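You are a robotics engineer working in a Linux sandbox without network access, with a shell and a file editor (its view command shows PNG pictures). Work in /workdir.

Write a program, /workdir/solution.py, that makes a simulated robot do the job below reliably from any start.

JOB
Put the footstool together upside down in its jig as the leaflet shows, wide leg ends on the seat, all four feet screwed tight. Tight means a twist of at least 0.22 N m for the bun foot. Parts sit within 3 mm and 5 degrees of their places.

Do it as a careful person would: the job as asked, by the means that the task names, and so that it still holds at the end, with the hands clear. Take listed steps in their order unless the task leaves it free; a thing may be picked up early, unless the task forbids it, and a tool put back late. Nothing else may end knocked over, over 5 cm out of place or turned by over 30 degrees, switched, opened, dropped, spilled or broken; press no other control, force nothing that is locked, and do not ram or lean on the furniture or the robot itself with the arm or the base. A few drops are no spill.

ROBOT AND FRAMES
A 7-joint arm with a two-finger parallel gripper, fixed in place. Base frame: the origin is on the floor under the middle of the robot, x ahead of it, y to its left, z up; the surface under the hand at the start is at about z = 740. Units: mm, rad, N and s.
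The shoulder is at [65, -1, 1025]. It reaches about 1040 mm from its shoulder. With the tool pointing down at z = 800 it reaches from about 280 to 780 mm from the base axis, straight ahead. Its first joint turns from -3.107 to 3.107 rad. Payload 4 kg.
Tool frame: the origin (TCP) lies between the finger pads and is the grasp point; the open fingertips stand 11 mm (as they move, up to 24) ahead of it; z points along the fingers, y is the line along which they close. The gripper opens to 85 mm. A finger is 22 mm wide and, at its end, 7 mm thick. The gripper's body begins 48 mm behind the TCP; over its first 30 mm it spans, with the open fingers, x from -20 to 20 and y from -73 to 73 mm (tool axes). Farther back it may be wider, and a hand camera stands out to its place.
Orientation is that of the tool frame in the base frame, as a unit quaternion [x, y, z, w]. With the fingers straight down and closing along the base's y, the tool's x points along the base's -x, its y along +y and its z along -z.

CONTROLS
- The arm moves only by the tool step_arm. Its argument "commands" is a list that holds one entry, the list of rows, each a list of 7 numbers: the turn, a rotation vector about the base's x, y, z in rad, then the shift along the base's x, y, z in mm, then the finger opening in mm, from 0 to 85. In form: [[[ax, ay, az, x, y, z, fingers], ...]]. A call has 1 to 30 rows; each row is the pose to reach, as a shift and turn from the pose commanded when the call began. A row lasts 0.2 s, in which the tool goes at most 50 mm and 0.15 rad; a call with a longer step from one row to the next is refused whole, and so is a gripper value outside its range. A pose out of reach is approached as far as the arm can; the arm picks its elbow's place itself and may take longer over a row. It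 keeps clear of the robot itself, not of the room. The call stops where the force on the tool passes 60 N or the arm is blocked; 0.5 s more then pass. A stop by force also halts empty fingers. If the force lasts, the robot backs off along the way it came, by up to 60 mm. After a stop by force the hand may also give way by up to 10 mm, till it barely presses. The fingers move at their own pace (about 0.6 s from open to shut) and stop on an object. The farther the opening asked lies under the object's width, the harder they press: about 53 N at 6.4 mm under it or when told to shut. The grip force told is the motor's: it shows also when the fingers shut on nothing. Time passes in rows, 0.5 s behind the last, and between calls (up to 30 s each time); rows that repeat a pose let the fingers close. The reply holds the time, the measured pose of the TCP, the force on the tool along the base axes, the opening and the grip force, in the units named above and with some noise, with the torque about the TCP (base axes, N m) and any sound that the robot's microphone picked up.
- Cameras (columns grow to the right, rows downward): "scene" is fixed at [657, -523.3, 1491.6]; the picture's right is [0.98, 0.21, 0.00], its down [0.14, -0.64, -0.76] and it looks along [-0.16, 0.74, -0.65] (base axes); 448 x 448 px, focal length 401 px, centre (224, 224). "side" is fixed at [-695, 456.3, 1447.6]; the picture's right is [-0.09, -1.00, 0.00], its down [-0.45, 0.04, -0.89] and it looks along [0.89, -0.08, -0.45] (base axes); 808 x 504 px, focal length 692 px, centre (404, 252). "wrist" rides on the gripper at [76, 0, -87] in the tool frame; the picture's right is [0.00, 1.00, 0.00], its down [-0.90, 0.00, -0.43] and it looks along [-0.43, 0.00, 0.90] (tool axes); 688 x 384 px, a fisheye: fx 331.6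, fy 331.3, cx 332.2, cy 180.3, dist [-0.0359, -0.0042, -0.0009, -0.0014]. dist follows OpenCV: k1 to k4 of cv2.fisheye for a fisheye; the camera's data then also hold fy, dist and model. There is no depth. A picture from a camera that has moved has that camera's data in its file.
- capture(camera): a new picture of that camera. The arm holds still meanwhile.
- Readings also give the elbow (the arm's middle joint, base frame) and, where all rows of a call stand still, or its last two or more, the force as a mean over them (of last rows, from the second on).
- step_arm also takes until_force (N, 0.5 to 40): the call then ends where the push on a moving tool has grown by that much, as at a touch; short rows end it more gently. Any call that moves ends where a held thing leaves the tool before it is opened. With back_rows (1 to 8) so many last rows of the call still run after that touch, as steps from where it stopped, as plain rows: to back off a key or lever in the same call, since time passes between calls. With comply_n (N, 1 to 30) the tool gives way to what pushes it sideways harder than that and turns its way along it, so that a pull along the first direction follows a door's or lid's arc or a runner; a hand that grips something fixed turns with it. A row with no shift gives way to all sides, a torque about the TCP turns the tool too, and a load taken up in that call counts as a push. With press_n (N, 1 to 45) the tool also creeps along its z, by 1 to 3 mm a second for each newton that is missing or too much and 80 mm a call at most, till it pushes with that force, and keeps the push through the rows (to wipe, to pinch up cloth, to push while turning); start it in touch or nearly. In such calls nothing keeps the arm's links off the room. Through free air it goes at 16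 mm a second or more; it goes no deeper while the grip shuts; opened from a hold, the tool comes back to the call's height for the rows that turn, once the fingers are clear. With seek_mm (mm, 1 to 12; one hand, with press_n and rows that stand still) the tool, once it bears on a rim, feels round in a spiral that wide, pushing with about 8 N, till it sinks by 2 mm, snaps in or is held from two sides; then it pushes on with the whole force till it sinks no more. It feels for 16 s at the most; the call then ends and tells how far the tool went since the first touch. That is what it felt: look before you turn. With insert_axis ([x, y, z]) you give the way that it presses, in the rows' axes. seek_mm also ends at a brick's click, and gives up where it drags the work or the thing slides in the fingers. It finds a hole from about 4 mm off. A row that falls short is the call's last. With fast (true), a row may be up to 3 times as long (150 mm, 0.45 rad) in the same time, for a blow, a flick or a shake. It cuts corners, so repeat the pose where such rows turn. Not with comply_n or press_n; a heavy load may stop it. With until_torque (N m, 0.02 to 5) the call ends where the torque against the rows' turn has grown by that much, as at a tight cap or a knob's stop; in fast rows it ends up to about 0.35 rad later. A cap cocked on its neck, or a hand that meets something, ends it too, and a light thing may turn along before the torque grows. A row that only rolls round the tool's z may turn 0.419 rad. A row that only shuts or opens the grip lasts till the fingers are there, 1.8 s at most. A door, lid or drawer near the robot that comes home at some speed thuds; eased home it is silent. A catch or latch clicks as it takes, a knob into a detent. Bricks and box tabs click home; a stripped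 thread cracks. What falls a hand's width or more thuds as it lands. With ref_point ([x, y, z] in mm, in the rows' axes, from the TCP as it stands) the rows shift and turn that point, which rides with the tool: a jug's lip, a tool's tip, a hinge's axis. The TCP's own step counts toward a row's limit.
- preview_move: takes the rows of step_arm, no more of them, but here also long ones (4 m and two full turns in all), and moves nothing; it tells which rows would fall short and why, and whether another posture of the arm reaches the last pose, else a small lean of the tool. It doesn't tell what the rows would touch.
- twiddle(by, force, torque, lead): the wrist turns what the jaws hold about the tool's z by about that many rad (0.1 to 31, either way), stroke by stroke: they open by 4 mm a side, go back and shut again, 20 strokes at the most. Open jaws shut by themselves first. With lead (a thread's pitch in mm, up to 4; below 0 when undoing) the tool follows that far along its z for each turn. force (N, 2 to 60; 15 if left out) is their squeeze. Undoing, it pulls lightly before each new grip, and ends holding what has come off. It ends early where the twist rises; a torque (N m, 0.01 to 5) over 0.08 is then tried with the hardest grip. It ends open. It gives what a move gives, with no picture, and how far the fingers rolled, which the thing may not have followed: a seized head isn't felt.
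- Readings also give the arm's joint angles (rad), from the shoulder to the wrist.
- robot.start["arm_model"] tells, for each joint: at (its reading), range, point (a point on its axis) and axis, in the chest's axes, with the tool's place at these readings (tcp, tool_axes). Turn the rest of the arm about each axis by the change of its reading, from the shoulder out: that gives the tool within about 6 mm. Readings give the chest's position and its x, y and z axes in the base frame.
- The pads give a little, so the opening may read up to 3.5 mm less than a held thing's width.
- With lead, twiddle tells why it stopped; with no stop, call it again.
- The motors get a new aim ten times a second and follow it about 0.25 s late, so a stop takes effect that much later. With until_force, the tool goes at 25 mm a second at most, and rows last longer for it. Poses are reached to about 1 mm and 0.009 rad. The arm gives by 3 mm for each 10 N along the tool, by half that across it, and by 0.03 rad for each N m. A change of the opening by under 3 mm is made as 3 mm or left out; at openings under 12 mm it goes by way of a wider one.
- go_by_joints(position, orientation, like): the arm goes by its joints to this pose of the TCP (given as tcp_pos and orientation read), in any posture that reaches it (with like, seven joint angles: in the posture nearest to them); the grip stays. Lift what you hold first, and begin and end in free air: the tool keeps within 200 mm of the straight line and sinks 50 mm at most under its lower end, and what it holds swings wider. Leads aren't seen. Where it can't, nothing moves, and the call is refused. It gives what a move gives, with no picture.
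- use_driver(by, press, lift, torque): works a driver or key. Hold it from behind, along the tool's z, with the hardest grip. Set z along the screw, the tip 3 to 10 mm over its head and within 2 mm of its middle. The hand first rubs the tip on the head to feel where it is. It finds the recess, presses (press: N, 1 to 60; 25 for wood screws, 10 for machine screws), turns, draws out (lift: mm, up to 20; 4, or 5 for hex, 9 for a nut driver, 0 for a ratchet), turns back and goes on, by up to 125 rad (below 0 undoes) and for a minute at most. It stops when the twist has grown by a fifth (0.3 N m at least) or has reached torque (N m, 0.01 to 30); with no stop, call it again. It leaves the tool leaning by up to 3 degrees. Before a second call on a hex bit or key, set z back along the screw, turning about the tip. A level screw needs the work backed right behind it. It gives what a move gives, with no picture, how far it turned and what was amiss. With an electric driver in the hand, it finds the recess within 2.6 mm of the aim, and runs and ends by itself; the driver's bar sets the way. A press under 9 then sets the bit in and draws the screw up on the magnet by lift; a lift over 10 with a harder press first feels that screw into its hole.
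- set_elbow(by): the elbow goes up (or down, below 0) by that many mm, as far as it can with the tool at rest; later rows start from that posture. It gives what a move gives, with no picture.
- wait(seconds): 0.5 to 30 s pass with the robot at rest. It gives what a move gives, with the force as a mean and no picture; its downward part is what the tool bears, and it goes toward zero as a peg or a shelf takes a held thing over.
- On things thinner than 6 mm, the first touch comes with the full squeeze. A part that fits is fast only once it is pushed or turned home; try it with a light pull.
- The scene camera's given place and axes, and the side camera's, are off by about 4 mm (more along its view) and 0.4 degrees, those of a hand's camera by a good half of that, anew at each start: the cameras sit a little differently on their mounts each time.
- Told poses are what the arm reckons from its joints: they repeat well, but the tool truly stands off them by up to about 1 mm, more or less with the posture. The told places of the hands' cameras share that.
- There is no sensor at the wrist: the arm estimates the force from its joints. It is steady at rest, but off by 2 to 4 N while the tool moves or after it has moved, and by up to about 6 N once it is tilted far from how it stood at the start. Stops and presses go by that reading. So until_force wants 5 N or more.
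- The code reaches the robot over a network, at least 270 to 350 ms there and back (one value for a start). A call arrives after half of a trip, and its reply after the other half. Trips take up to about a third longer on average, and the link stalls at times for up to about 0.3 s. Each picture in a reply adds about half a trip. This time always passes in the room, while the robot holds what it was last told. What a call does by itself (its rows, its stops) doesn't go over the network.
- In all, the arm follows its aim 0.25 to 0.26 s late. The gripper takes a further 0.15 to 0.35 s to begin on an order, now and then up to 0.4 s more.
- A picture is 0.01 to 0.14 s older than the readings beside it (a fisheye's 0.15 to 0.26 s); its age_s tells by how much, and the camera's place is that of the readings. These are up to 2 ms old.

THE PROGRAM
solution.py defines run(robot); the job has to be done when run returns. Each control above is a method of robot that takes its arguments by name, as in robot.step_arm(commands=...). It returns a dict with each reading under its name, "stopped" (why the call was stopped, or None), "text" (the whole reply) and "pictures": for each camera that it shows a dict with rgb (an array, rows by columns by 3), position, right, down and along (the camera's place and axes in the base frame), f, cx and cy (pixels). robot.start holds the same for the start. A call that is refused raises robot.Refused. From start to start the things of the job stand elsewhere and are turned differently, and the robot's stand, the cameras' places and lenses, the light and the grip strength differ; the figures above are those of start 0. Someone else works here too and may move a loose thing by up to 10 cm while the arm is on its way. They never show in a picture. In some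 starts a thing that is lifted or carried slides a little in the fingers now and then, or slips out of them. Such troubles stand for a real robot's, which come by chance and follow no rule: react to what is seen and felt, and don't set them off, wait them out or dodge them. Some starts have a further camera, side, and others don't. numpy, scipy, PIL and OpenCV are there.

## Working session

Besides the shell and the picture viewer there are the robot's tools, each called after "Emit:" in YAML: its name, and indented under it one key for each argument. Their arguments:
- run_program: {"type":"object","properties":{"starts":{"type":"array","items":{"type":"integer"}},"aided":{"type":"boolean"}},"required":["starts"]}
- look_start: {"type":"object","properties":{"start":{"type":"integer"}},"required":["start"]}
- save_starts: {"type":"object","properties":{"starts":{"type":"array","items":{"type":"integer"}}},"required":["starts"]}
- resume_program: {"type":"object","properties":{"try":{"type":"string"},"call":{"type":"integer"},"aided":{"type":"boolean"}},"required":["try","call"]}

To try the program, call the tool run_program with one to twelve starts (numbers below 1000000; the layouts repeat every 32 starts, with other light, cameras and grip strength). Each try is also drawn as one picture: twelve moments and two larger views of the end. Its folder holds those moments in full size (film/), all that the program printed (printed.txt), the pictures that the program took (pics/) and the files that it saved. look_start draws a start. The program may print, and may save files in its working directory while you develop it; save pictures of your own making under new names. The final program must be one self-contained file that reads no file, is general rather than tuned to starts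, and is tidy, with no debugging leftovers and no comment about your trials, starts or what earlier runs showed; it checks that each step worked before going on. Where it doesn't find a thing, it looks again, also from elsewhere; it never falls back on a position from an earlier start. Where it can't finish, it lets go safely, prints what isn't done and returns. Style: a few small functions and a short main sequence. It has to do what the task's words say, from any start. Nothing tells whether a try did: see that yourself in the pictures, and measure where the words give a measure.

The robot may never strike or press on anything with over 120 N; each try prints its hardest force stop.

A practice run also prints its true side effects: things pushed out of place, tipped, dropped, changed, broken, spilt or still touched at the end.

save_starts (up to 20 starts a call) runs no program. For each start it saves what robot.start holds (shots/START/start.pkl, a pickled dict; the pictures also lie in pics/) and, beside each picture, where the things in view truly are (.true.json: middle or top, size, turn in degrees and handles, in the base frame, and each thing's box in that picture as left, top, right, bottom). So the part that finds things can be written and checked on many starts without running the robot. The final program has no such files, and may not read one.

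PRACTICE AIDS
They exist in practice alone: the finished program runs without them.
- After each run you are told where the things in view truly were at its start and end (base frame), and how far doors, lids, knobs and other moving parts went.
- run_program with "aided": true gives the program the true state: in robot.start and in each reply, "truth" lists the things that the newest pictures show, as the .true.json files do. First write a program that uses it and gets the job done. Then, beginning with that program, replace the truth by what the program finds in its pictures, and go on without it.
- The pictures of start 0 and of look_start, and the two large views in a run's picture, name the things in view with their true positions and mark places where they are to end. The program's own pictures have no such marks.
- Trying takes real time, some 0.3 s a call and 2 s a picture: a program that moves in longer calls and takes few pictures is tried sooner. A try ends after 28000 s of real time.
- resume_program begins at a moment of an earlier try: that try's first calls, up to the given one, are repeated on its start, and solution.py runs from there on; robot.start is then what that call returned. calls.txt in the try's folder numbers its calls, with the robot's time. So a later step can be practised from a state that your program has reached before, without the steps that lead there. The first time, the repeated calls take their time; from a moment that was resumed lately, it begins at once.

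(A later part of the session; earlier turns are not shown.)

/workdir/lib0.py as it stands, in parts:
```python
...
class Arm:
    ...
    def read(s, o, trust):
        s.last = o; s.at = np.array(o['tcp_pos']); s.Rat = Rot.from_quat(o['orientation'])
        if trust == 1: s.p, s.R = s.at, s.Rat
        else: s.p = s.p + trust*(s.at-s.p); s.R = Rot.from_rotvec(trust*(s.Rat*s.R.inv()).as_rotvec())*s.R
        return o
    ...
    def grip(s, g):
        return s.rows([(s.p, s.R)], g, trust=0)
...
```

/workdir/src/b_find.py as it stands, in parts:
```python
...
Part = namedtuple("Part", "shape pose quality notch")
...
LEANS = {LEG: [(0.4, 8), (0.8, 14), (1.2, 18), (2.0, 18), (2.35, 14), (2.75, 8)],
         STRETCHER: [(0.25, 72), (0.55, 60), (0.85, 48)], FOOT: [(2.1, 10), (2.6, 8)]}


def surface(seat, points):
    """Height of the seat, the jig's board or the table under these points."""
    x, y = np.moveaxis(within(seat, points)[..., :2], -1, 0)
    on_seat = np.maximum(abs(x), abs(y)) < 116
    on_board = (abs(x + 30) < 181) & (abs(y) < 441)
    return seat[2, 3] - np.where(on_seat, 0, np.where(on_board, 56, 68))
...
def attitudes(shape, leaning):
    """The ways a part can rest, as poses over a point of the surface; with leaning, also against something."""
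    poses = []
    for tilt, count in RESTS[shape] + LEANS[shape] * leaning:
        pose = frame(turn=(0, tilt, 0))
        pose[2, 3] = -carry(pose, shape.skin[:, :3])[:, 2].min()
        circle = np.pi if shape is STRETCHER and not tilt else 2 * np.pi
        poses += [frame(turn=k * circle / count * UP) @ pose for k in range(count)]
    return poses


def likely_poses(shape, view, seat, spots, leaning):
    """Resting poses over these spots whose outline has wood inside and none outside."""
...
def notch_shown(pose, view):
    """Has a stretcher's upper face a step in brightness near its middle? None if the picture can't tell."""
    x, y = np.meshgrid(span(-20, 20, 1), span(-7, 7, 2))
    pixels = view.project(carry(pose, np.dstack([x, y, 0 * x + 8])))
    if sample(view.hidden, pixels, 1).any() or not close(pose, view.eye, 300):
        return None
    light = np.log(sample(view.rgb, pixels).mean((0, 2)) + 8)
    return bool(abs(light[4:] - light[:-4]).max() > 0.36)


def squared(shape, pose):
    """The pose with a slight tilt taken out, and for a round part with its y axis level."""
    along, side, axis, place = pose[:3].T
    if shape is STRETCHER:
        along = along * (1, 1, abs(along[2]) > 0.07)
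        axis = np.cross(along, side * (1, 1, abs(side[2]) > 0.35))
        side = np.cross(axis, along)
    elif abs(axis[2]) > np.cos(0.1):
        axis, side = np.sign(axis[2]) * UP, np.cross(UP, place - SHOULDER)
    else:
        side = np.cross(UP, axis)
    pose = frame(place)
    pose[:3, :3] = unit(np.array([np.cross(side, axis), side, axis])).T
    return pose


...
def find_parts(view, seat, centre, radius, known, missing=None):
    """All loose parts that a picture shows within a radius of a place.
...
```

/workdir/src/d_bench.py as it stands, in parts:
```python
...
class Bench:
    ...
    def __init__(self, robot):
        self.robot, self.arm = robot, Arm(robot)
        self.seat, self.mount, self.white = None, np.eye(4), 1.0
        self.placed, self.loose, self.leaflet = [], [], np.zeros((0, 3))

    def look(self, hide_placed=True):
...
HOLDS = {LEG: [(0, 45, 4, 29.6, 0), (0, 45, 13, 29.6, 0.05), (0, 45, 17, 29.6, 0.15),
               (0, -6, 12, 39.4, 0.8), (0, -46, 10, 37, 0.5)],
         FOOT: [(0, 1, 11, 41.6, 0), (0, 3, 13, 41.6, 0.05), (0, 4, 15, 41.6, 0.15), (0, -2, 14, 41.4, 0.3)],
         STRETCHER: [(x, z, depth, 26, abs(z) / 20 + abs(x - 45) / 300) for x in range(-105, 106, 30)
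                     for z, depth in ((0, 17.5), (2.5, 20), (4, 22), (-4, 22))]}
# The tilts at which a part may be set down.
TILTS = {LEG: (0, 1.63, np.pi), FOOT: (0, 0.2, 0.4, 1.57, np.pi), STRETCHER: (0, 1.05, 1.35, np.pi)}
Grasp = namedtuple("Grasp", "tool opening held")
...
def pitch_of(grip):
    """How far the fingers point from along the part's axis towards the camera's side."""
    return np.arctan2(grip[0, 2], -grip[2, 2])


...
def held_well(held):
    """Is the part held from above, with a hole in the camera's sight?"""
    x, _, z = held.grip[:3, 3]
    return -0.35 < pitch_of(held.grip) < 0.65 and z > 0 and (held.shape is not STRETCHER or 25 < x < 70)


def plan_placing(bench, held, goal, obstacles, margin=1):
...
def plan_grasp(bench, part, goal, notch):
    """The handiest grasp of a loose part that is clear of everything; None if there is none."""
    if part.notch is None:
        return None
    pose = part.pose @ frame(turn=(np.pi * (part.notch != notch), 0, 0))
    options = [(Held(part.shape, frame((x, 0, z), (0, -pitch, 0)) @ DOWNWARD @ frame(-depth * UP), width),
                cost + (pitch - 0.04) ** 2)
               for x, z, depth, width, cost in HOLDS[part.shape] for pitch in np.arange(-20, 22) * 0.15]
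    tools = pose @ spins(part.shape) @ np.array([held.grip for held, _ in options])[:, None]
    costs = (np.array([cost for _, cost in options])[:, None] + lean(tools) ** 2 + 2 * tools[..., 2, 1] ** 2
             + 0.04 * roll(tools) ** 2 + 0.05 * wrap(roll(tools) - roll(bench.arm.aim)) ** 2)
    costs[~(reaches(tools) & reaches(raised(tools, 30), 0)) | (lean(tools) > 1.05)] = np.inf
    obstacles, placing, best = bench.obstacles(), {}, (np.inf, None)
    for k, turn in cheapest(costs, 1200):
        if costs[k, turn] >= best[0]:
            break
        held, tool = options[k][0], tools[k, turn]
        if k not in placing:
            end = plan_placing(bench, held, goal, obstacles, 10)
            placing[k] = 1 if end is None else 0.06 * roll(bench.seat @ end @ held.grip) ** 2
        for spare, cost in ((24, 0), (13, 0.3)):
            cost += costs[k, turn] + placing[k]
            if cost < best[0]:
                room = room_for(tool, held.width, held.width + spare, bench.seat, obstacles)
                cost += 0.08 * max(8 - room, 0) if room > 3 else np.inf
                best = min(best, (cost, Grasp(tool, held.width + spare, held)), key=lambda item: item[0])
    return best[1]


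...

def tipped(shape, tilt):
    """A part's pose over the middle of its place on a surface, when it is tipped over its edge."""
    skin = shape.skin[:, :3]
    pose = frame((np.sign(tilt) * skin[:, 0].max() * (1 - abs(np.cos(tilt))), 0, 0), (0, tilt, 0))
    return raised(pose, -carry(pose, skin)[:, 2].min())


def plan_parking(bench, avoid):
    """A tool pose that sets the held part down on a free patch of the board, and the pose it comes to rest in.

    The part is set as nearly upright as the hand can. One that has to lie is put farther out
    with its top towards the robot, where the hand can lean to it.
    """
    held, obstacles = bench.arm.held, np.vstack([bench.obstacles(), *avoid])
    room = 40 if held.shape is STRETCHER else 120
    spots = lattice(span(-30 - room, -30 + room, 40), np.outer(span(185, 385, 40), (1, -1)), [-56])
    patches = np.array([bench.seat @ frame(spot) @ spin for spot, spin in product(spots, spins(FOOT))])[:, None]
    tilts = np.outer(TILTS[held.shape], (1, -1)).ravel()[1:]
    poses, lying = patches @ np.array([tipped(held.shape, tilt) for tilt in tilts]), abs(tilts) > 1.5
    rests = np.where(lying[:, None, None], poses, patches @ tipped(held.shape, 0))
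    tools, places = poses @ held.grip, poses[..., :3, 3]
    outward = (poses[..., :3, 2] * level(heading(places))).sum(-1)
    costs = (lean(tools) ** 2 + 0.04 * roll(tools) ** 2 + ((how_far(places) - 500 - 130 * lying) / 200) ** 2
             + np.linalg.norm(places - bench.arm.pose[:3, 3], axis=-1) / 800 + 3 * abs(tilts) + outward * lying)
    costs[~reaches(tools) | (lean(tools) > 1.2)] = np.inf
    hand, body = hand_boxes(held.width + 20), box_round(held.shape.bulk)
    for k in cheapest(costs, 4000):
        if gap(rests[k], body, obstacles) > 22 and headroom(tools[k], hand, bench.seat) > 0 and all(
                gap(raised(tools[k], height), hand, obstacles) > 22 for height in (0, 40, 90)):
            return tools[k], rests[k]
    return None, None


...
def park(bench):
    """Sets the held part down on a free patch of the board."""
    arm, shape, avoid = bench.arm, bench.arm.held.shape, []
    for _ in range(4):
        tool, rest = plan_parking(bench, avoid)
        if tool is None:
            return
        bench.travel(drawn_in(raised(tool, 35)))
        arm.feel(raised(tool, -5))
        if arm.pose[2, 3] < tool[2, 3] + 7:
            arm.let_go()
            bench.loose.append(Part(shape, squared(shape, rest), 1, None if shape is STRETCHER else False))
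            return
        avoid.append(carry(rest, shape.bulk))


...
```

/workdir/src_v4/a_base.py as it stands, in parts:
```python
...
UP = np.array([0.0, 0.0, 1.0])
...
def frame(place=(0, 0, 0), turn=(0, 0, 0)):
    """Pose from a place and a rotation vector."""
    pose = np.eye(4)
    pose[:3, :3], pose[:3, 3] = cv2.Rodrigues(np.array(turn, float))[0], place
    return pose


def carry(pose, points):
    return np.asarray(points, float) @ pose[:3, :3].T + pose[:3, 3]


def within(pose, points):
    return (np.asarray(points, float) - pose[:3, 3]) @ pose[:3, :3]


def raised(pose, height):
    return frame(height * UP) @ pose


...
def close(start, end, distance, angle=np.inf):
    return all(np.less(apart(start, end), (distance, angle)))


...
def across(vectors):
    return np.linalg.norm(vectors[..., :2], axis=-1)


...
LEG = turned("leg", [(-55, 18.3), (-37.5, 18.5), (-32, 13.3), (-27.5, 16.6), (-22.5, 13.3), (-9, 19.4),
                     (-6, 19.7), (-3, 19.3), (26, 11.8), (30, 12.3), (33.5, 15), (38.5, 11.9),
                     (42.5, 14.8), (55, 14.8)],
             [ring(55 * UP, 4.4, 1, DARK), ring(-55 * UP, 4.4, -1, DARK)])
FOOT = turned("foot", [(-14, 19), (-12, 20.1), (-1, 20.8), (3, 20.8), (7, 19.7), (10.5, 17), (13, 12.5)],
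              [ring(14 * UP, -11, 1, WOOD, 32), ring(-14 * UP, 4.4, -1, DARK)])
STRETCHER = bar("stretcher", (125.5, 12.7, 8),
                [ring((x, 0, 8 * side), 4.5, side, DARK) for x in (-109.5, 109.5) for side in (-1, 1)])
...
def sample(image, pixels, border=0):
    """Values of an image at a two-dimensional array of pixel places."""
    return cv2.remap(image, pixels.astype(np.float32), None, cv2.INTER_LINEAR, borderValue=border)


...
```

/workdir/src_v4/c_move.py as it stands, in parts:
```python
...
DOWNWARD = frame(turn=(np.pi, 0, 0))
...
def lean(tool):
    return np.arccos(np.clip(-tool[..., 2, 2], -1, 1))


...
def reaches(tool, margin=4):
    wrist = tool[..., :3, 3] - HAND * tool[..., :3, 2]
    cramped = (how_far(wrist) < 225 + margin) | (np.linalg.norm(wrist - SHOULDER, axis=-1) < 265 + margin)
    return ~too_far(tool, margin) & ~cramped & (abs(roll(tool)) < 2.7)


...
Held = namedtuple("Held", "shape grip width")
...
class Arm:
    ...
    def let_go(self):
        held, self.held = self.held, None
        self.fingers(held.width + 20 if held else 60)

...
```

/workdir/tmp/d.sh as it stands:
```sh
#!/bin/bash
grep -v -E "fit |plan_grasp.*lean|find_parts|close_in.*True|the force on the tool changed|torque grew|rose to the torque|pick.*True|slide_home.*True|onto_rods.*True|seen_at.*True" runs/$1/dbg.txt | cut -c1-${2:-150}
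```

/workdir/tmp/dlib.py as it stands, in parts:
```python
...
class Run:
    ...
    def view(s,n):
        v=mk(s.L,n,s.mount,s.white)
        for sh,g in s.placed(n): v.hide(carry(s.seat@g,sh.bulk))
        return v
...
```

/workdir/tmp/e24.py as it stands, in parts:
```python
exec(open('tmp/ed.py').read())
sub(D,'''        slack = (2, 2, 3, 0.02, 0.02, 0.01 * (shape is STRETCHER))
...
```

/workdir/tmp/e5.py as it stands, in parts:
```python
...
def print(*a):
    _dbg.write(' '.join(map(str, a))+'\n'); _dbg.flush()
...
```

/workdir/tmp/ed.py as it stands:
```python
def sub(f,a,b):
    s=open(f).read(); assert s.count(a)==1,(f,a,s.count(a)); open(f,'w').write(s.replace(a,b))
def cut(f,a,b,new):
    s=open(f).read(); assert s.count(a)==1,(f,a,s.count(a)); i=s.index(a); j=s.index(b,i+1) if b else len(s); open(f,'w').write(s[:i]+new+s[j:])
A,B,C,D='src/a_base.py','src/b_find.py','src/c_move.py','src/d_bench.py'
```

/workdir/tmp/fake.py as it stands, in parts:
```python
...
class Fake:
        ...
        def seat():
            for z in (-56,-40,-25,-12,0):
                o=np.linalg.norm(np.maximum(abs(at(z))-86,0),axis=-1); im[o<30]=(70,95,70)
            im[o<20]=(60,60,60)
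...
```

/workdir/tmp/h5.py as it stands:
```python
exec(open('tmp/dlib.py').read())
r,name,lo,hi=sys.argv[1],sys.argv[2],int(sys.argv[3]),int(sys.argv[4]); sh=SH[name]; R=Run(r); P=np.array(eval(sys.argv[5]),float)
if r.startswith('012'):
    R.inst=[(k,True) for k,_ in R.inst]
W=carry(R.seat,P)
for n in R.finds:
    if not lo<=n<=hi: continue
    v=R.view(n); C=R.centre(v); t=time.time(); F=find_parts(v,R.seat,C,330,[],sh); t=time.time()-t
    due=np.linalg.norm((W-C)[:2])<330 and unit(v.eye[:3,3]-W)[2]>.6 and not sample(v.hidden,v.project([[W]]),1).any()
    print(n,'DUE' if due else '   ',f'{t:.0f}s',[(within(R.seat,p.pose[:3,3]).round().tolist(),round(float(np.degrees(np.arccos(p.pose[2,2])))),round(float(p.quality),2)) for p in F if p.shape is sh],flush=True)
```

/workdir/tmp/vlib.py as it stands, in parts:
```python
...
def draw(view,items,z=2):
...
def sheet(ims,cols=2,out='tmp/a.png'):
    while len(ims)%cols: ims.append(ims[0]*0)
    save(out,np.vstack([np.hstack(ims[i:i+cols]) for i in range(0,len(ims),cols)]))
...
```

```bash
cd /workdir && tail -32 runs/019_start101/solution.py; cat tmp/rep.py; tmp/d.sh 020_start139 170 | sed -n '/\[24[0-9] /,/\[48[0-9] /p' | head -70
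```

```text
def _brief(x):
    if isinstance(x, Shape): return x.name
    if isinstance(x, Part): return f'{x.shape.name}{x.pose[:3,3].round()} up{x.pose[2,2]:.2f} q{x.quality:.2f}' + (' N' if x.notch else '')
    if isinstance(x, Grasp): return f'lean {lean(x.tool):.2f} roll {roll(x.tool):.2f} pitch {pitch_of(x.held.grip):.2f} z {x.held.grip[2,3]:.0f} open {x.opening:.0f}'
    if isinstance(x, list): return '; '.join(map(_brief, x))
    if isinstance(x, np.ndarray): return str(x[:3, 3]) if x.shape == (4, 4) else str(x)
    return str(x) if x is None or isinstance(x, (bool, np.bool_, float)) else ''
def _trace(name):
    f = globals()[name]
    def g(*a, **k):
        t = time.process_time()
        try: r = f(*a, **k)
        except Upset as e: _say(name, 'UPSET', e); raise
        _say(name, _brief(a[1]) if len(a) > 1 else '', '->', _brief(r), f'({time.process_time()-t:.1f}s)')
        return r
    globals()[name] = g
for _n in ('find_seat', 'find_parts', 'pick', 'plan_grasp', 'close_in', 'park', 'onto_rods', 'slide_home', 'seen_at', 'screw', 'recover', 'withdraw', 'install'): _trace(_n)
_fit = fit
def fit(shape, guess, views, slack, *a):
    r = _fit(shape, guess, views, slack, *a)
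    if slack is not LOOSE:
        d = np.linalg.inv(guess) @ r[0]
        _say('      fit', shape.name, r[0][:3, 3].round(1), 'moved', d[:3, 3].round(1), Rotation.from_matrix(d[:3, :3]).as_rotvec().round(2), f'q{r[1]:.2f}', r[2][:3, 3].round(1) if len(slack) > 6 else '')
    return r
_run = run
def run(robot):
    global _R
    _R = _Log(robot)
    try: _run(_R)
    except _Over: print('time limit of the debug build')
    except Exception: _say(traceback.format_exc()); raise
    _say('end')
"""replay(run, upto, src) -> bench state after replaying a logged run"""
import sys,pickle; sys.path.insert(0,'.')
from geo import readlog
def replay(r,upto,src='src_v4'):
    G={}; exec(''.join(open(f'{src}/{n}.py').read() for n in ('a_base','b_find','c_move','d_bench')),G)
    L=readlog(f'runs/{r}/log.pkl')
    class Stop(BaseException): pass
    class Replay:
        class Refused(Exception): pass
        n=0; start=L[0][2]
        def __getattr__(s,name):
            def call(**kw):
                s.n+=1
                if s.n>upto or s.n>=len(L): raise Stop
                n,k,o=L[s.n]
                if n=='refused': raise s.Refused(o['text'])
                assert n==name,(s.n,n,name)
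                return o
            return call
    b=G['Bench'](Replay())
    try: G['assemble'](b)
    except Stop: pass
    return dict(seat=b.seat,mount=b.mount,white=b.white,leaflet=b.leaflet,placed=[(s.name,g) for s,g in b.placed],aim=b.arm.aim)
if __name__=='__main__':
    r,n=sys.argv[1],int(sys.argv[2]); pickle.dump(replay(r,n),open(f'runs/{r}/state{n}.pkl','wb'))
[240 t474] install leg -> True (20.1s)
[240 t474] plan_grasp stretcher[618. 159. 760.] up1.00 q0.84 -> None (0.0s)
[251 t498]    NOTE heard thud
[251 t498] DROP stretcher row 10 of 14 at [  0. -31. 173.]
[252 t500] onto_rods UPSET injected drop
[256 t506] withdraw  -> None (0.0s)
[257 t508] recover  -> None (0.0s)
[258 t508]    TRUTH after drop stretcher [45. 51. 13.] tilt 90 yaw 7.0
[258 t508]    TRUTH after drop stretcher [  -8. -260.  -48.] tilt 180 yaw 45.0
[262 t514] seen_at stretcher -> False (0.2s)
[264 t517] plan_grasp stretcher[402. 361. 822.] up0.22 q0.68 -> None (0.0s)
[266 t525] plan_grasp stretcher[506. 371. 822.] up0.21 q0.67 N -> None (0.1s)
[266 t525] pick stretcher[402. 361. 822.] up0.22 q0.68 -> False (1.2s)
[270 t536] plan_grasp stretcher[440. 363. 813.] up0.32 q0.56 -> None (0.0s)
[272 t544] plan_grasp stretcher[503. 370. 822.] up0.18 q0.73 N -> None (0.1s)
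[272 t544] pick stretcher[440. 363. 813.] up0.32 q0.56 -> False (1.8s)
[298 t625] plan_grasp stretcher[485. 371. 823.] up0.39 q0.76 -> None (0.0s)
[300 t633] pick stretcher[485. 371. 823.] up0.39 q0.76 -> False (2.8s)
[314 t685] plan_grasp stretcher[483. 368. 821.] up-0.04 q0.77 -> None (0.0s)
[316 t694] plan_grasp stretcher[484. 369. 822.] up0.17 q0.82 N -> None (0.0s)
[316 t694] pick stretcher[483. 368. 821.] up-0.04 q0.77 -> False (1.8s)
[329 t723] park  -> None (0.3s)
[329 t723] plan_grasp stretcher[484. 369. 822.] up0.17 q0.82 N -> None (0.0s)
[331 t730] pick stretcher[484. 369. 822.] up0.17 q0.82 N -> False (2.1s)
[331 t730] plan_grasp stretcher[596.  95. 760.] up1.00 q1.00 -> None (0.0s)
[351 t765] install stretcher -> True (103.3s)
[351 t765] plan_grasp stretcher[523. 374. 826.] up0.01 q0.85 -> None (0.1s)
[353 t768] plan_grasp stretcher[524. 375. 828.] up0.03 q0.63 -> None (0.0s)
[353 t768] pick stretcher[523. 374. 826.] up0.01 q0.85 -> False (1.5s)
[363 t797] plan_grasp stretcher[523. 375. 826.] up-0.08 q0.65 -> None (0.1s)
[365 t804] plan_grasp stretcher[524. 375. 829.] up0.03 q0.61 -> None (0.1s)
[365 t804] pick stretcher[523. 375. 826.] up-0.08 q0.65 -> False (2.3s)
[369 t815] plan_grasp stretcher[489. 371. 823.] up0.34 q0.78 -> None (0.0s)
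[371 t821] pick stretcher[489. 371. 823.] up0.34 q0.78 -> False (2.1s)
[401 t912] plan_grasp stretcher[485. 367. 821.] up0.05 q0.77 N -> None (0.1s)
[403 t920] plan_grasp stretcher[486. 370. 828.] up-0.01 q0.81 N -> None (0.0s)
[403 t920] pick stretcher[485. 367. 821.] up0.05 q0.77 N -> False (1.9s)
[407 t946] plan_grasp stretcher[489. 305. 877.] up0.87 q0.63 -> None (0.0s)
[409 t963] plan_grasp stretcher[482. 370. 821.] up-0.09 q0.78 N -> None (0.1s)
[409 t963] pick stretcher[489. 305. 877.] up0.87 q0.63 -> False (1.9s)
[415 t997] plan_grasp stretcher[483. 370. 821.] up-0.07 q0.81 N -> None (0.1s)
[417 t1016] plan_grasp stretcher[484. 370. 828.] up0.00 q0.84 N -> None (0.1s)
[417 t1016] pick stretcher[483. 370. 821.] up-0.07 q0.81 N -> False (1.8s)
[421 t1034] plan_grasp stretcher[483. 370. 821.] up0.04 q0.79 N -> None (0.0s)
[423 t1046] plan_grasp stretcher[483. 369. 821.] up0.00 q0.84 N -> None (0.0s)
[423 t1046] pick stretcher[483. 370. 821.] up0.04 q0.79 N -> False (1.5s)
[427 t1064] plan_grasp stretcher[484. 369. 821.] up0.00 q0.71 N -> None (0.0s)
[429 t1077] plan_grasp stretcher[484. 369. 821.] up0.00 q0.80 N -> None (0.0s)
[429 t1077] pick stretcher[484. 369. 821.] up0.00 q0.71 N -> False (2.0s)
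[431 t1082] plan_grasp stretcher[483. 370. 821.] up0.03 q0.76 N -> None (0.1s)
[433 t1098] plan_grasp stretcher[484. 370. 828.] up0.00 q0.84 N -> None (0.1s)
[433 t1098] pick stretcher[483. 370. 821.] up0.03 q0.76 N -> False (1.8s)
[435 t1104] plan_grasp stretcher[578. 390. 831.] up0.82 q0.64 -> None (0.0s)
[438 t1116] plan_grasp stretcher[487. 372. 832.] up0.01 q0.78 N -> None (0.1s)
[438 t1116] pick stretcher[578. 390. 831.] up0.82 q0.64 -> False (1.8s)
[438 t1116] plan_grasp stretcher[485. 378. 827.] up0.03 q0.63 N -> None (0.1s)
[440 t1120] plan_grasp stretcher[510. 370. 812.] up0.22 q0.74 N -> None (0.0s)
[440 t1120] pick stretcher[485. 378. 827.] up0.03 q0.63 N -> False (2.2s)
[454 t1209] plan_grasp stretcher[501. 371. 822.] up0.13 q0.63 N -> None (0.1s)
[456 t1226] plan_grasp stretcher[534. 376. 827.] up0.03 q0.77 -> None (0.1s)
[456 t1226] pick stretcher[501. 371. 822.] up0.13 q0.63 N -> False (2.0s)
[458 t1231] plan_grasp stretcher[496. 374. 812.] up0.39 q0.68 -> None (0.0s)
[460 t1248] plan_grasp stretcher[563. 377. 822.] up0.18 q0.69 -> None (0.1s)
[460 t1248] pick stretcher[496. 374. 812.] up0.39 q0.68 -> False (1.9s)
[462 t1254] plan_grasp stretcher[497. 375. 832.] up0.53 q0.55 -> None (0.0s)
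[464 t1266] plan_grasp stretcher[489. 369. 822.] up0.19 q0.82 N -> None (0.0s)
[464 t1266] pick stretcher[497. 375. 832.] up0.53 q0.55 -> False (1.6s)
[469 t1285] plan_grasp stretcher[489. 367. 821.] up0.05 q0.74 N -> None (0.1s)
[471 t1298] plan_grasp stretcher[488. 370. 821.] up-0.01 q0.79 N -> None (0.1s)
[471 t1298] pick stretcher[489. 367. 821.] up0.05 q0.74 N -> False (1.9s)
```

```bash
cd /workdir && tmp/d.sh 020_start143 170 | sed -n '/\[26[0-9] /,/\[49[0-9] /p' | head -50; echo; tmp/d.sh 020_start129 170 | sed -n '/\[10[0-9] /,/\[39[0-9] /p' | head -60
```

```text
[263 t500] install leg -> True (12.3s)
[263 t500] plan_grasp stretcher[655. 196. 760.] up1.00 q0.94 -> None (0.0s)
[274 t525]    NOTE heard thud
[274 t525] DROP stretcher row 7 of 15 at [  -9. -160.  190.]
[275 t526] onto_rods UPSET injected drop
[279 t532] withdraw  -> None (0.0s)
[280 t534] recover  -> None (0.0s)
[281 t534]    TRUTH after drop stretcher [ -12. -157.  -43.] tilt 90 yaw 53.0
[281 t534]    TRUTH after drop stretcher [ -10. -261.  -48.] tilt 180 yaw 45.0
[285 t538] seen_at stretcher -> False (0.2s)
[341 t706] park  -> None (0.2s)
[341 t706] plan_grasp stretcher[661. 159. 760.] up1.00 q1.00 -> None (0.0s)
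[343 t710] pick stretcher[661. 159. 760.] up1.00 q1.00 -> False (2.4s)
[345 t714] plan_grasp stretcher[622. 217. 765.] up0.04 q0.69 -> None (0.0s)
[347 t722] plan_grasp stretcher[622. 217. 765.] up-0.01 q0.56 N -> None (0.0s)
[347 t722] pick stretcher[622. 217. 765.] up0.04 q0.69 -> False (1.7s)
[366 t760] install stretcher -> True (92.8s)
[376 t792] plan_grasp stretcher[626. 217. 758.] up0.66 q0.66 -> None (0.0s)
[378 t798] pick stretcher[626. 217. 758.] up0.66 q0.66 -> False (1.2s)
[397 t843] plan_grasp stretcher[627. 222. 765.] up0.01 q0.59 -> None (0.0s)
[399 t853] plan_grasp stretcher[626. 222. 765.] up0.03 q0.77 -> None (0.0s)
[399 t853] pick stretcher[627. 222. 765.] up0.01 q0.59 -> False (1.1s)
[401 t857] plan_grasp stretcher[624. 220. 765.] up0.06 q0.62 -> None (0.1s)
[403 t864] plan_grasp stretcher[625. 222. 765.] up0.04 q0.83 -> None (0.0s)
[403 t864] pick stretcher[624. 220. 765.] up0.06 q0.62 -> False (1.0s)
[405 t868] plan_grasp stretcher[615. 219. 757.] up-0.29 q0.78 -> None (0.0s)
[407 t876] pick stretcher[615. 219. 757.] up-0.29 q0.78 -> False (1.1s)
[421 t919] plan_grasp stretcher[627. 214. 785.] up-0.07 q0.65 -> None (0.0s)
[423 t942] plan_grasp stretcher[579. 161. 765.] up-0.07 q0.70 -> None (0.1s)
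[423 t942] pick stretcher[627. 214. 785.] up-0.07 q0.65 -> False (1.7s)
[431 t991] plan_grasp stretcher[625. 215. 767.] up0.38 q0.72 -> None (0.0s)
[433 t1007] plan_grasp stretcher[618. 214. 766.] up0.13 q0.82 -> None (0.0s)
[433 t1007] pick stretcher[625. 215. 767.] up0.38 q0.72 -> False (1.3s)
[435 t1011] plan_grasp stretcher[623. 221. 765.] up-0.01 q0.69 -> None (0.0s)
[437 t1024] plan_grasp stretcher[625. 221. 765.] up0.04 q0.80 -> None (0.1s)
[437 t1024] pick stretcher[623. 221. 765.] up-0.01 q0.69 -> False (1.1s)
[439 t1028] plan_grasp stretcher[626. 221. 765.] up-0.01 q0.78 -> None (0.0s)
[441 t1037] plan_grasp stretcher[625. 221. 765.] up0.03 q0.74 -> None (0.1s)
[441 t1037] pick stretcher[626. 221. 765.] up-0.01 q0.78 -> False (1.3s)
[451 t1070] plan_grasp stretcher[ 74. 494. 842.] up0.64 q0.74 -> None (0.0s)
[453 t1078] pick stretcher[ 74. 494. 842.] up0.64 q0.74 -> False (1.0s)
[458 t1090] plan_grasp stretcher[626. 221. 765.] up-0.10 q0.73 -> None (0.0s)
[460 t1113] plan_grasp stretcher[628. 222. 766.] up-0.13 q0.82 -> None (0.1s)
[460 t1113] pick stretcher[626. 221. 765.] up-0.10 q0.73 -> False (1.3s)
[462 t1117] plan_grasp stretcher[626. 219. 765.] up-0.10 q0.57 -> None (0.1s)
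[464 t1132] plan_grasp stretcher[624. 222. 765.] up0.07 q0.82 -> None (0.0s)
[464 t1132] pick stretcher[626. 219. 765.] up-0.10 q0.57 -> False (1.3s)
[466 t1136] plan_grasp stretcher[616. 218. 756.] up-0.29 q0.78 -> None (0.0s)
[468 t1156] plan_grasp stretcher[619. 216. 755.] up-0.11 q0.76 N -> None (0.1s)
[468 t1156] pick stretcher[616. 218. 756.] up-0.29 q0.78 -> False (1.3s)

[104 t178]    NOTE heard thud
[104 t178] DROP leg row 1 of 15 at [-145.  371.   89.]
[105 t180] onto_rods UPSET injected drop
[109 t186] withdraw  -> None (0.0s)
[110 t188] recover  -> None (0.0s)
[111 t188]    TRUTH after drop leg [ 80. -79.  55.] tilt 0 yaw -30.0
[111 t188]    TRUTH after drop leg [-76. -78.  55.] tilt 0 yaw -66.0
[111 t188]    TRUTH after drop leg [-146.  368.   -1.] tilt 0 yaw 127.0
[111 t188]    TRUTH after drop leg [102. 353.  -1.] tilt 0 yaw -39.0
[115 t195] seen_at leg -> False (0.2s)
[121 t211] pick leg[ 379. -383.  772.] up-0.09 q0.62 -> False (1.7s)
[136 t248]    stop: stopped in row 13: the held thing left the tool; the commanded pose is [548.1, -25.3, 1074.4] [-1.8, 1.5, -1.0]
[136 t248]    NOTE heard thud
[136 t248] onto_rods UPSET the part slipped out
[140 t254] withdraw  -> None (0.0s)
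[141 t256] recover  -> None (0.0s)
[145 t261] seen_at leg -> False (0.2s)
[157 t302] pick leg[585.   1. 774.] up0.22 q0.57 -> False (0.8s)
[176 t339] install leg -> True (36.4s)
[182 t351] plan_grasp leg[588.  -3. 771.] up-0.14 q0.93 -> None (0.6s)
[186 t361] pick leg[588.  -3. 771.] up-0.14 q0.93 -> False (3.4s)
[196 t394] pick leg[ 380. -384.  772.] up-0.10 q0.62 -> False (3.3s)
[206 t432] pick leg[ 384. -332.  774.] up-0.14 q0.57 -> False (1.8s)
[212 t450] pick leg[ 525. -390.  775.] up-0.16 q0.65 -> False (3.7s)
[214 t459] plan_grasp leg[585.  -1. 772.] up-0.17 q0.81 -> None (0.6s)
[216 t467] pick leg[585.  -1. 772.] up-0.17 q0.81 -> False (1.6s)
[220 t477] plan_grasp leg[587.  -2. 771.] up-0.15 q0.94 -> None (0.5s)
[224 t490] plan_grasp leg[588.  -4. 771.] up-0.14 q0.82 -> None (0.6s)
[224 t490] pick leg[587.  -2. 771.] up-0.15 q0.94 -> False (3.3s)
[236 t529] pick leg[588.  -5. 765.] up0.38 q0.55 -> False (1.3s)
[242 t556] pick leg[586.  -2. 774.] up-0.20 q0.85 -> False (1.7s)
[246 t567] plan_grasp leg[587.  -3. 771.] up-0.15 q0.96 -> None (0.5s)
[248 t573] pick leg[587.  -3. 771.] up-0.15 q0.96 -> False (1.7s)
[249 t578]    NOTE out of reach, approached as far as the arm can row 12 (row 12: joint 1 at its end (1 is at the shoulder); short by 37.0 mm and 0.07 rad)
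[251 t581]    NOTE out of reach, approached as far as the arm can row 1 (row 1: joint 1 at its end (1 is at the shoulder); short by 31.0 mm and 0.07 rad)
[252 t583]    NOTE out of reach, approached as far as the arm can row 1 (row 1: joint 1 at its end (1 is at the shoulder); short by 9.0 mm and 0.0 rad)
[252 t583] withdraw  -> None (0.0s)
[253 t584] recover  -> None (0.0s)
[257 t590] seen_at leg -> False (0.2s)
[260 t601] withdraw  -> None (0.0s)
[266 t619] pick leg[ 379. -384.  773.] up-0.11 q0.57 -> False (3.1s)
[278 t662] plan_grasp leg[587.  -2. 771.] up-0.08 q0.92 -> None (0.5s)
[282 t672] plan_grasp leg[588.  -4. 771.] up-0.08 q0.74 -> None (0.7s)
[282 t672] pick leg[587.  -2. 771.] up-0.08 q0.92 -> False (3.5s)
[302 t735] pick leg[589.  -5. 767.] up0.41 q0.55 -> False (1.6s)
[312 t772] plan_grasp leg[587.  -3. 771.] up-0.16 q0.87 -> None (0.7s)
[316 t785] pick leg[587.  -3. 771.] up-0.16 q0.87 -> False (2.8s)
[328 t839] plan_grasp leg[586.  -3. 771.] up-0.15 q0.88 -> None (0.5s)
[334 t858] plan_grasp leg[588.  -4. 771.] up-0.08 q0.84 -> None (0.6s)
[334 t858] pick leg[586.  -3. 771.] up-0.15 q0.88 -> False (5.3s)
[336 t864] plan_grasp leg[586.  -3. 771.] up-0.14 q0.88 -> None (0.5s)
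[340 t877] pick leg[586.  -3. 771.] up-0.14 q0.88 -> False (2.9s)
[345 t899] plan_grasp leg[588.  -3. 771.] up-0.13 q0.85 -> None (0.8s)
[347 t906] plan_grasp leg[588.  -4. 771.] up-0.15 q0.83 -> None (0.9s)
[347 t906] pick leg[588.  -3. 771.] up-0.13 q0.85 -> False (3.2s)
[355 t947] pick leg[ 563. -340.  810.] up0.94 q0.61 -> False (1.8s)
[364 t983] pick leg[ 328. -426.  804.] up0.72 q0.72 -> False (3.7s)
[370 t1016] pick leg[589.  -4. 777.] up0.35 q0.61 -> False (1.7s)
[374 t1041] plan_grasp leg[586.  -2. 771.] up-0.15 q0.88 -> None (0.7s)
[376 t1052] plan_grasp leg[588.  -4. 771.] up-0.15 q0.81 -> None (0.6s)
```

```bash
cd /workdir && grep -E "^\[(18[0-9]|22[0-4]|24[0-2]) " runs/020_start129/dbg.txt | cut -c1-200; cat > tmp/v1.py <<'E'
exec(open('tmp/dlib.py').read())
R=Run('020_start129'); ims=[]
for n in (184,224):
    v=R.view(n); F=find_parts(v,R.seat,carry(R.seat,[131,124,-38]),120,[],LEG); ims.append(draw(v,[(p.shape,p.pose,p.quality) for p in F],1))
    for p in F: print(n,p.shape.name,within(R.seat,p.pose[:3,3]),R.seat[:3,:3].T@p.pose[:3,2],p.quality)
R=Run('020_start139')
for n in (316,403):
    v=R.view(n); F=find_parts(v,R.seat,carry(R.seat,[45,51,13]),150,[],STRETCHER); ims.append(draw(v,[(p.shape,p.pose,p.quality) for p in F],1))
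R=Run('020_start143')
for n in (403,441):
    v=R.view(n); F=find_parts(v,R.seat,carry(R.seat,[-12,-157,-43]),150,[],STRETCHER); ims.append(draw(v,[(p.shape,p.pose,p.quality) for p in F],1))
sheet(ims)
E
OMP_NUM_THREADS=1 python tmp/v1.py
```

```text
[180 t346] find_parts [ 459.58 -129.12  808.  ] ->  (1.7s)
[182 t351] find_parts [ 459.58 -129.12  808.  ] -> leg[588.  -3. 771.] up-0.14 q0.93 (1.1s)
[182 t351] plan_grasp leg[588.  -3. 771.] up-0.14 q0.93 -> None (0.6s)
[184 t356] find_parts [ 459.58 -129.12  808.  ] -> leg[590.  -3. 778.] up0.39 q0.65 (1.1s)
[184 t356] plan_grasp leg[590.  -3. 778.] up0.39 q0.65 -> lean 0.87 roll -0.66 pitch -0.30 z 57 open 43 (0.1s)
[186 t361] find_parts [ 459.58 -129.12  808.  ] ->  (1.4s)
[186 t361] pick leg[588.  -3. 771.] up-0.14 q0.93 -> False (3.4s)
[188 t366] find_parts [ 459.58 -129.12  808.  ] ->  (0.7s)
[220 t477] find_parts [ 459.58 -129.12  808.  ] -> leg[587.  -2. 771.] up-0.15 q0.94 (1.6s)
[220 t477] plan_grasp leg[587.  -2. 771.] up-0.15 q0.94 -> None (0.5s)
[222 t485] find_parts [ 459.58 -129.12  808.  ] -> leg[590.  -4. 780.] up0.41 q0.58 (1.1s)
[222 t485] plan_grasp leg[590.  -4. 780.] up0.41 q0.58 -> lean 0.85 roll -0.65 pitch -0.30 z 57 open 43 (0.1s)
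[224 t490] find_parts [ 459.58 -129.12  808.  ] -> leg[588.  -4. 771.] up-0.14 q0.82 (0.9s)
[224 t490] plan_grasp leg[588.  -4. 771.] up-0.14 q0.82 -> None (0.6s)
[224 t490] pick leg[587.  -2. 771.] up-0.15 q0.94 -> False (3.3s)
[240 t548] find_parts [ 459.58 -129.12  808.  ] -> leg[586.  -2. 774.] up-0.20 q0.85 (4.3s)
[240 t548] plan_grasp leg[586.  -2. 774.] up-0.20 q0.85 -> lean 0.66 roll -0.50 pitch 2.25 z -52 open 50 (0.5s)
[242 t556] find_parts [ 459.58 -129.12  808.  ] ->  (1.2s)
[242 t556] pick leg[586.  -2. 774.] up-0.20 q0.85 -> False (1.7s)
184 leg [129.04 125.67 -30.08] [ 0.85 -0.51  0.14] 0.6119810307340007
224 leg [129.   126.15 -37.33] [ 0.85 -0.51 -0.14] 0.8087198914284217
```

View /workdir/tmp/a.png

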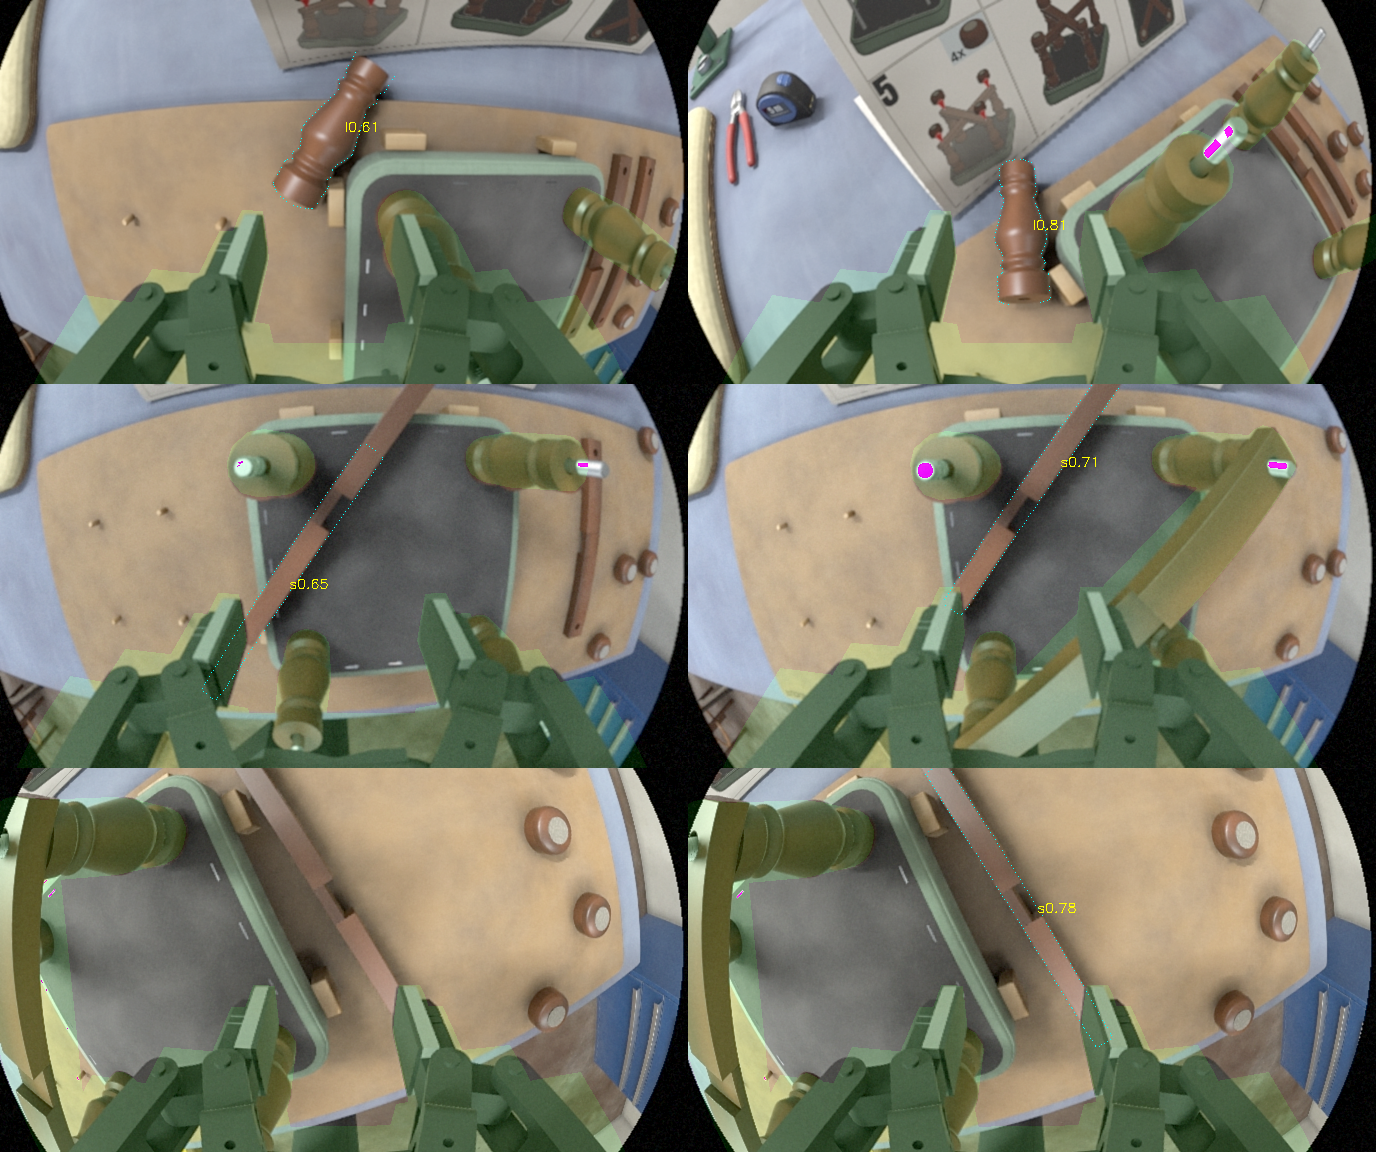

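```bash
cd /workdir && rm -rf src_v5 && cp -r src src_v5 && cat runs/01[378]_start*/dbg.txt | grep -o "stretcher\[[^]]*\] up[-0-9.]* q[0-9.]*" | awk '{u=$(NF-1); sub("up","",u); if (u<0.9 && u>-0.9) print}' | wc -l;  cat runs/01[378]_start*/dbg.txt | grep -o "stretcher\[[^]]*\] up[-0-9.]* q[0-9.]*" | wc -l; grep -H -o "stretcher\[[^]]*\] up[-0-9.]* q[0-9.]*" runs/01[378]_start*/dbg.txt | awk '{u=$(NF-1); sub("up","",u); if (u<0.9 && u>-0.9) print}' | head -40
```

```text
0
610
```

```bash
cd /workdir && cat > tmp/e1.py <<'E'
exec(open('tmp/ed.py').read())
sub(B,'''         STRETCHER: [(0.25, 72), (0.55, 60), (0.85, 48)], FOOT: [(2.1, 10), (2.6, 8)]}
''','''         STRETCHER: [(0.25, 72), (0.55, 60), (0.85, 48)], FOOT: [(2.1, 10), (2.6, 8)]}
ON_EDGE = frame(turn=(np.pi / 2, 0, 0))


def on_edge(pose):
    """Does a stretcher stand on its narrow side?"""
    return abs(pose[2, 1]) > 0.9
''')
sub(B,'''    """The ways a part can rest, as poses over a point of the surface; with leaning, also against something."""
''','''    """The ways a part can rest, as poses over a point of the surface; with leaning, also those after a fall."""
''')
sub(B,'''        poses += [frame(turn=k * circle / count * UP) @ pose for k in range(count)]
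    return poses
''','''        poses += [frame(turn=k * circle / count * UP) @ pose for k in range(count)]
    if leaning and shape is STRETCHER:
        poses += [frame(12.7 * UP, angle * UP) @ ON_EDGE for angle in np.arange(36) * np.pi / 36]
    return poses
''')
sub(B,'''    if sample(view.hidden, pixels, 1).any() or not close(pose, view.eye, 300):
''','''    if on_edge(pose) or sample(view.hidden, pixels, 1).any() or not close(pose, view.eye, 300):
''')
sub(B,'''        axis = np.cross(along, side * (1, 1, abs(side[2]) > 0.35))
''','''        axis = np.cross(along, side * (UP if on_edge(pose) else (1, 1, abs(side[2]) > 0.35)))
''')
sub(D,'''                     for z, depth in ((0, 17.5), (2.5, 20), (4, 22), (-4, 22))]}
''','''                     for z, depth in ((0, 17.5), (2.5, 20), (4, 22), (-4, 22))]}
EDGE_HOLDS = [(x, 7.5, 21, 16, abs(x) / 200) for x in (-90, -60, -35, 35, 60, 90)]
''')
sub(D,'''    return -0.35 < pitch_of(held.grip) < 0.65 and z > 0 and''','''    return -0.35 < pitch_of(held.grip) < 0.65 and z > 0 and''')
sub(D,'''    """Is the part held from above, with a hole in the camera's sight?"""
    x, _, z = held.grip[:3, 3]
    return -0.35 < pitch_of(held.grip) < 0.65 and z > 0 and (held.shape is not STRETCHER or 25 < x < 70)
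''','''    """Is the part held from above, with a hole in the camera's sight?"""
    x, _, z = held.grip[:3, 3]
    return (-0.35 < pitch_of(held.grip) < 0.65 and z > 0
            and (held.shape is not STRETCHER or 25 < x < 70 and not on_edge(held.grip)))
''')
sub(D,'''    if part.notch is None:
        return None
    pose = part.pose @ frame(turn=(np.pi * (part.notch != notch), 0, 0))
    options = [(Held(part.shape, frame((x, 0, z), (0, -pitch, 0)) @ DOWNWARD @ frame(-depth * UP), width),
                cost + (pitch - 0.04) ** 2)
               for x, z, depth, width, cost in HOLDS[part.shape] for pitch in np.arange(-20, 22) * 0.15]
''','''    if part.notch is None and not on_edge(part.pose):
        return None
    pose = part.pose @ frame(turn=(np.pi * (part.notch != notch), 0, 0))
    holds, side = (EDGE_HOLDS, ON_EDGE) if on_edge(pose) else (HOLDS[part.shape], np.eye(4))
    options = [(Held(part.shape, side @ frame((x, 0, z), (0, -pitch, 0)) @ DOWNWARD @ frame(-depth * UP), width),
                cost + (pitch - 0.04) ** 2)
               for x, z, depth, width, cost in holds for pitch in np.arange(-20, 22) * 0.15]
''')
cut(D,'def tipped(shape, tilt):','def plan_parking','''def tipped(shape, tilt, bank=0):
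    """A part's pose over the middle of its place on a surface, when it is tipped over its end and its side."""
    skin = shape.skin[:, :3]
    pose = frame((np.sign(tilt) * skin[:, 0].max() * (1 - abs(np.cos(tilt))), 0, 0), (0, tilt, 0))
    pose = pose @ frame(turn=(bank, 0, 0))
    return raised(pose, -carry(pose, skin)[:, 2].min())


''')
sub(D,'''    The part is set as nearly upright as the hand can. One that has to lie is put farther out
    with its top towards the robot, where the hand can lean to it.
''','''    The part is set as nearly upright as the hand can. One that has to lie is put farther out with its
    top towards the robot, where the hand can lean to it, and not twice on the same patch. A stretcher
    that is held on edge is banked till it falls flat.
''')
sub(D,'''    tilts = np.outer(TILTS[held.shape], (1, -1)).ravel()[1:]
    poses, lying = patches @ np.array([tipped(held.shape, tilt) for tilt in tilts]), abs(tilts) > 1.5
''','''    tilts, bank = np.outer(TILTS[held.shape], (1, -1)).ravel()[1:], 0.85 * np.round(held.grip[2, 1])
    poses, lying = patches @ np.array([tipped(held.shape, tilt, bank) for tilt in tilts]), abs(tilts) > 1.5
''')
sub(D,'''    costs[~reaches(tools) | (lean(tools) > 1.2)] = np.inf
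    hand, body''','''    costs += lying * sum(across(places - place) < 70 for place in bench.parked)
    costs[~reaches(tools) | (lean(tools) > 1.2)] = np.inf
    hand, body''')
sub(D,'''        self.placed, self.loose, self.leaflet = [], [], np.zeros((0, 3))
''','''        self.placed, self.loose, self.parked, self.leaflet = [], [], [], np.zeros((0, 3))
''')
sub(D,'''            arm.let_go()
            bench.loose.append(Part(shape, squared''','''            arm.let_go()
            bench.parked.append(rest[:3, 3])
            bench.loose.append(Part(shape, squared''')
E
python tmp/e1.py && awk 'length>116{print FILENAME": "FNR}' src/[a-d]_*.py; (OMP_NUM_THREADS=1 python tmp/h5.py 020_start139 stretcher 258 480 '[45,51,13]' > tmp/o1.txt &  OMP_NUM_THREADS=1 python tmp/h5.py 020_start143 stretcher 281 330 '[-12,-157,-43]' > tmp/o2.txt & sleep 400; cat tmp/o1.txt tmp/o2.txt)
```

```text
264 DUE 13s [([-9.0, -259.0, -48.0], 0, 0.87), ([40.0, 54.0, 13.0], 90, 0.74)]
266 DUE 10s [([43.0, 49.0, 13.0], 90, 0.85), ([-103.0, -186.0, 13.0], 38, 0.72), ([82.0, -175.0, 22.0], 35, 0.7)]
268     10s [([-12.0, -261.0, -51.0], 5, 0.82)]
270 DUE 10s [([-7.0, -259.0, -48.0], 0, 0.91), ([45.0, 50.0, 13.0], 90, 0.81)]
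272 DUE 11s [([44.0, 48.0, 13.0], 90, 0.87), ([-5.0, -226.0, -20.0], 8, 0.74)]
274 DUE 20s [([-10.0, -259.0, -32.0], 7, 0.65)]
276 DUE 14s [([43.0, 50.0, 13.0], 90, 0.78)]
278 DUE 11s [([42.0, 50.0, 13.0], 90, 0.74)]
280     18s [([-9.0, -260.0, -48.0], 0, 0.78), ([-25.0, 20.0, 67.0], 28, 0.62), ([20.0, -25.0, 72.0], 27, 0.58)]
282     7s []
284     19s [([-8.0, -260.0, -48.0], 0, 0.79)]
287     15s [([-6.0, -258.0, -48.0], 0, 0.75)]
289     8s []
291     8s []
294     2s []
296 DUE 22s [([2.0, -253.0, -43.0], 90, 0.82), ([44.0, 49.0, 13.0], 90, 0.77)]
298 DUE 18s [([42.0, 53.0, 13.0], 90, 0.75), ([-8.0, -228.0, -18.0], 14, 0.62)]
300 DUE 14s [([43.0, 50.0, 13.0], 90, 0.85), ([-10.0, -258.0, -48.0], 0, 0.8)]
302     19s [([100.0, -164.0, 40.0], 46, 0.69), ([-9.0, -252.0, -43.0], 90, 0.67)]
304     30s [([-8.0, -259.0, -48.0], 0, 0.78)]
306 DUE 12s [([46.0, 48.0, 13.0], 90, 0.83)]
308 DUE 10s [([39.0, 51.0, 13.0], 90, 0.79)]
310     19s [([-10.0, -260.0, -48.0], 6, 0.61)]
312     8s []
314     21s [([-9.0, -260.0, -48.0], 0, 0.73)]
316 DUE 14s [([55.0, 40.0, 13.0], 90, 0.85), ([-10.0, -258.0, -48.0], 0, 0.81)]
318     11s [([-7.0, -260.0, -48.0], 0, 0.85), ([-1.0, 39.0, 28.0], 9, 0.64)]
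331 DUE 11s [([-90.0, -227.0, -48.0], 0, 0.91), ([73.0, 25.0, 17.0], 90, 0.85)]
287 DUE 12s [([-9.0, -260.0, -48.0], 0, 0.94), ([-10.0, -156.0, -43.0], 90, 0.86)]
289     9s [([-11.0, -259.0, -48.0], 0, 0.89), ([-13.0, -156.0, -43.0], 90, 0.78)]
291     7s [([-8.0, -260.0, -48.0], 0, 0.92)]
293 DUE 18s [([-9.0, -262.0, -50.0], 4, 0.83), ([-13.0, -155.0, -43.0], 90, 0.82)]
295     6s []
297     5s []
299 DUE 17s [([-12.0, -260.0, -48.0], 0, 0.9)]
301     2s []
303 DUE 21s [([-11.0, -261.0, -44.0], 23, 0.76), ([-14.0, -158.0, -43.0], 90, 0.75)]
305 DUE 17s [([-8.0, -261.0, -48.0], 0, 0.85)]
307     10s []
309     4s []
311     1s []
313 DUE 20s [([2.0, -254.0, -43.0], 90, 0.79)]
315 DUE 18s [([3.0, -192.0, 17.0], 25, 0.78)]
317 DUE 15s [([-9.0, -259.0, -48.0], 0, 0.84), ([61.0, -308.0, 18.0], 32, 0.57)]
319 DUE 27s [([-10.0, -260.0, -48.0], 0, 0.95)]
321     6s []
323     4s []
325     19s [([-11.0, -259.0, -48.0], 0, 0.91)]
328     5s []
330 DUE 24s [([-9.0, -260.0, -48.0], 0, 0.89), ([-15.0, -156.0, -43.0], 90, 0.81)]
```

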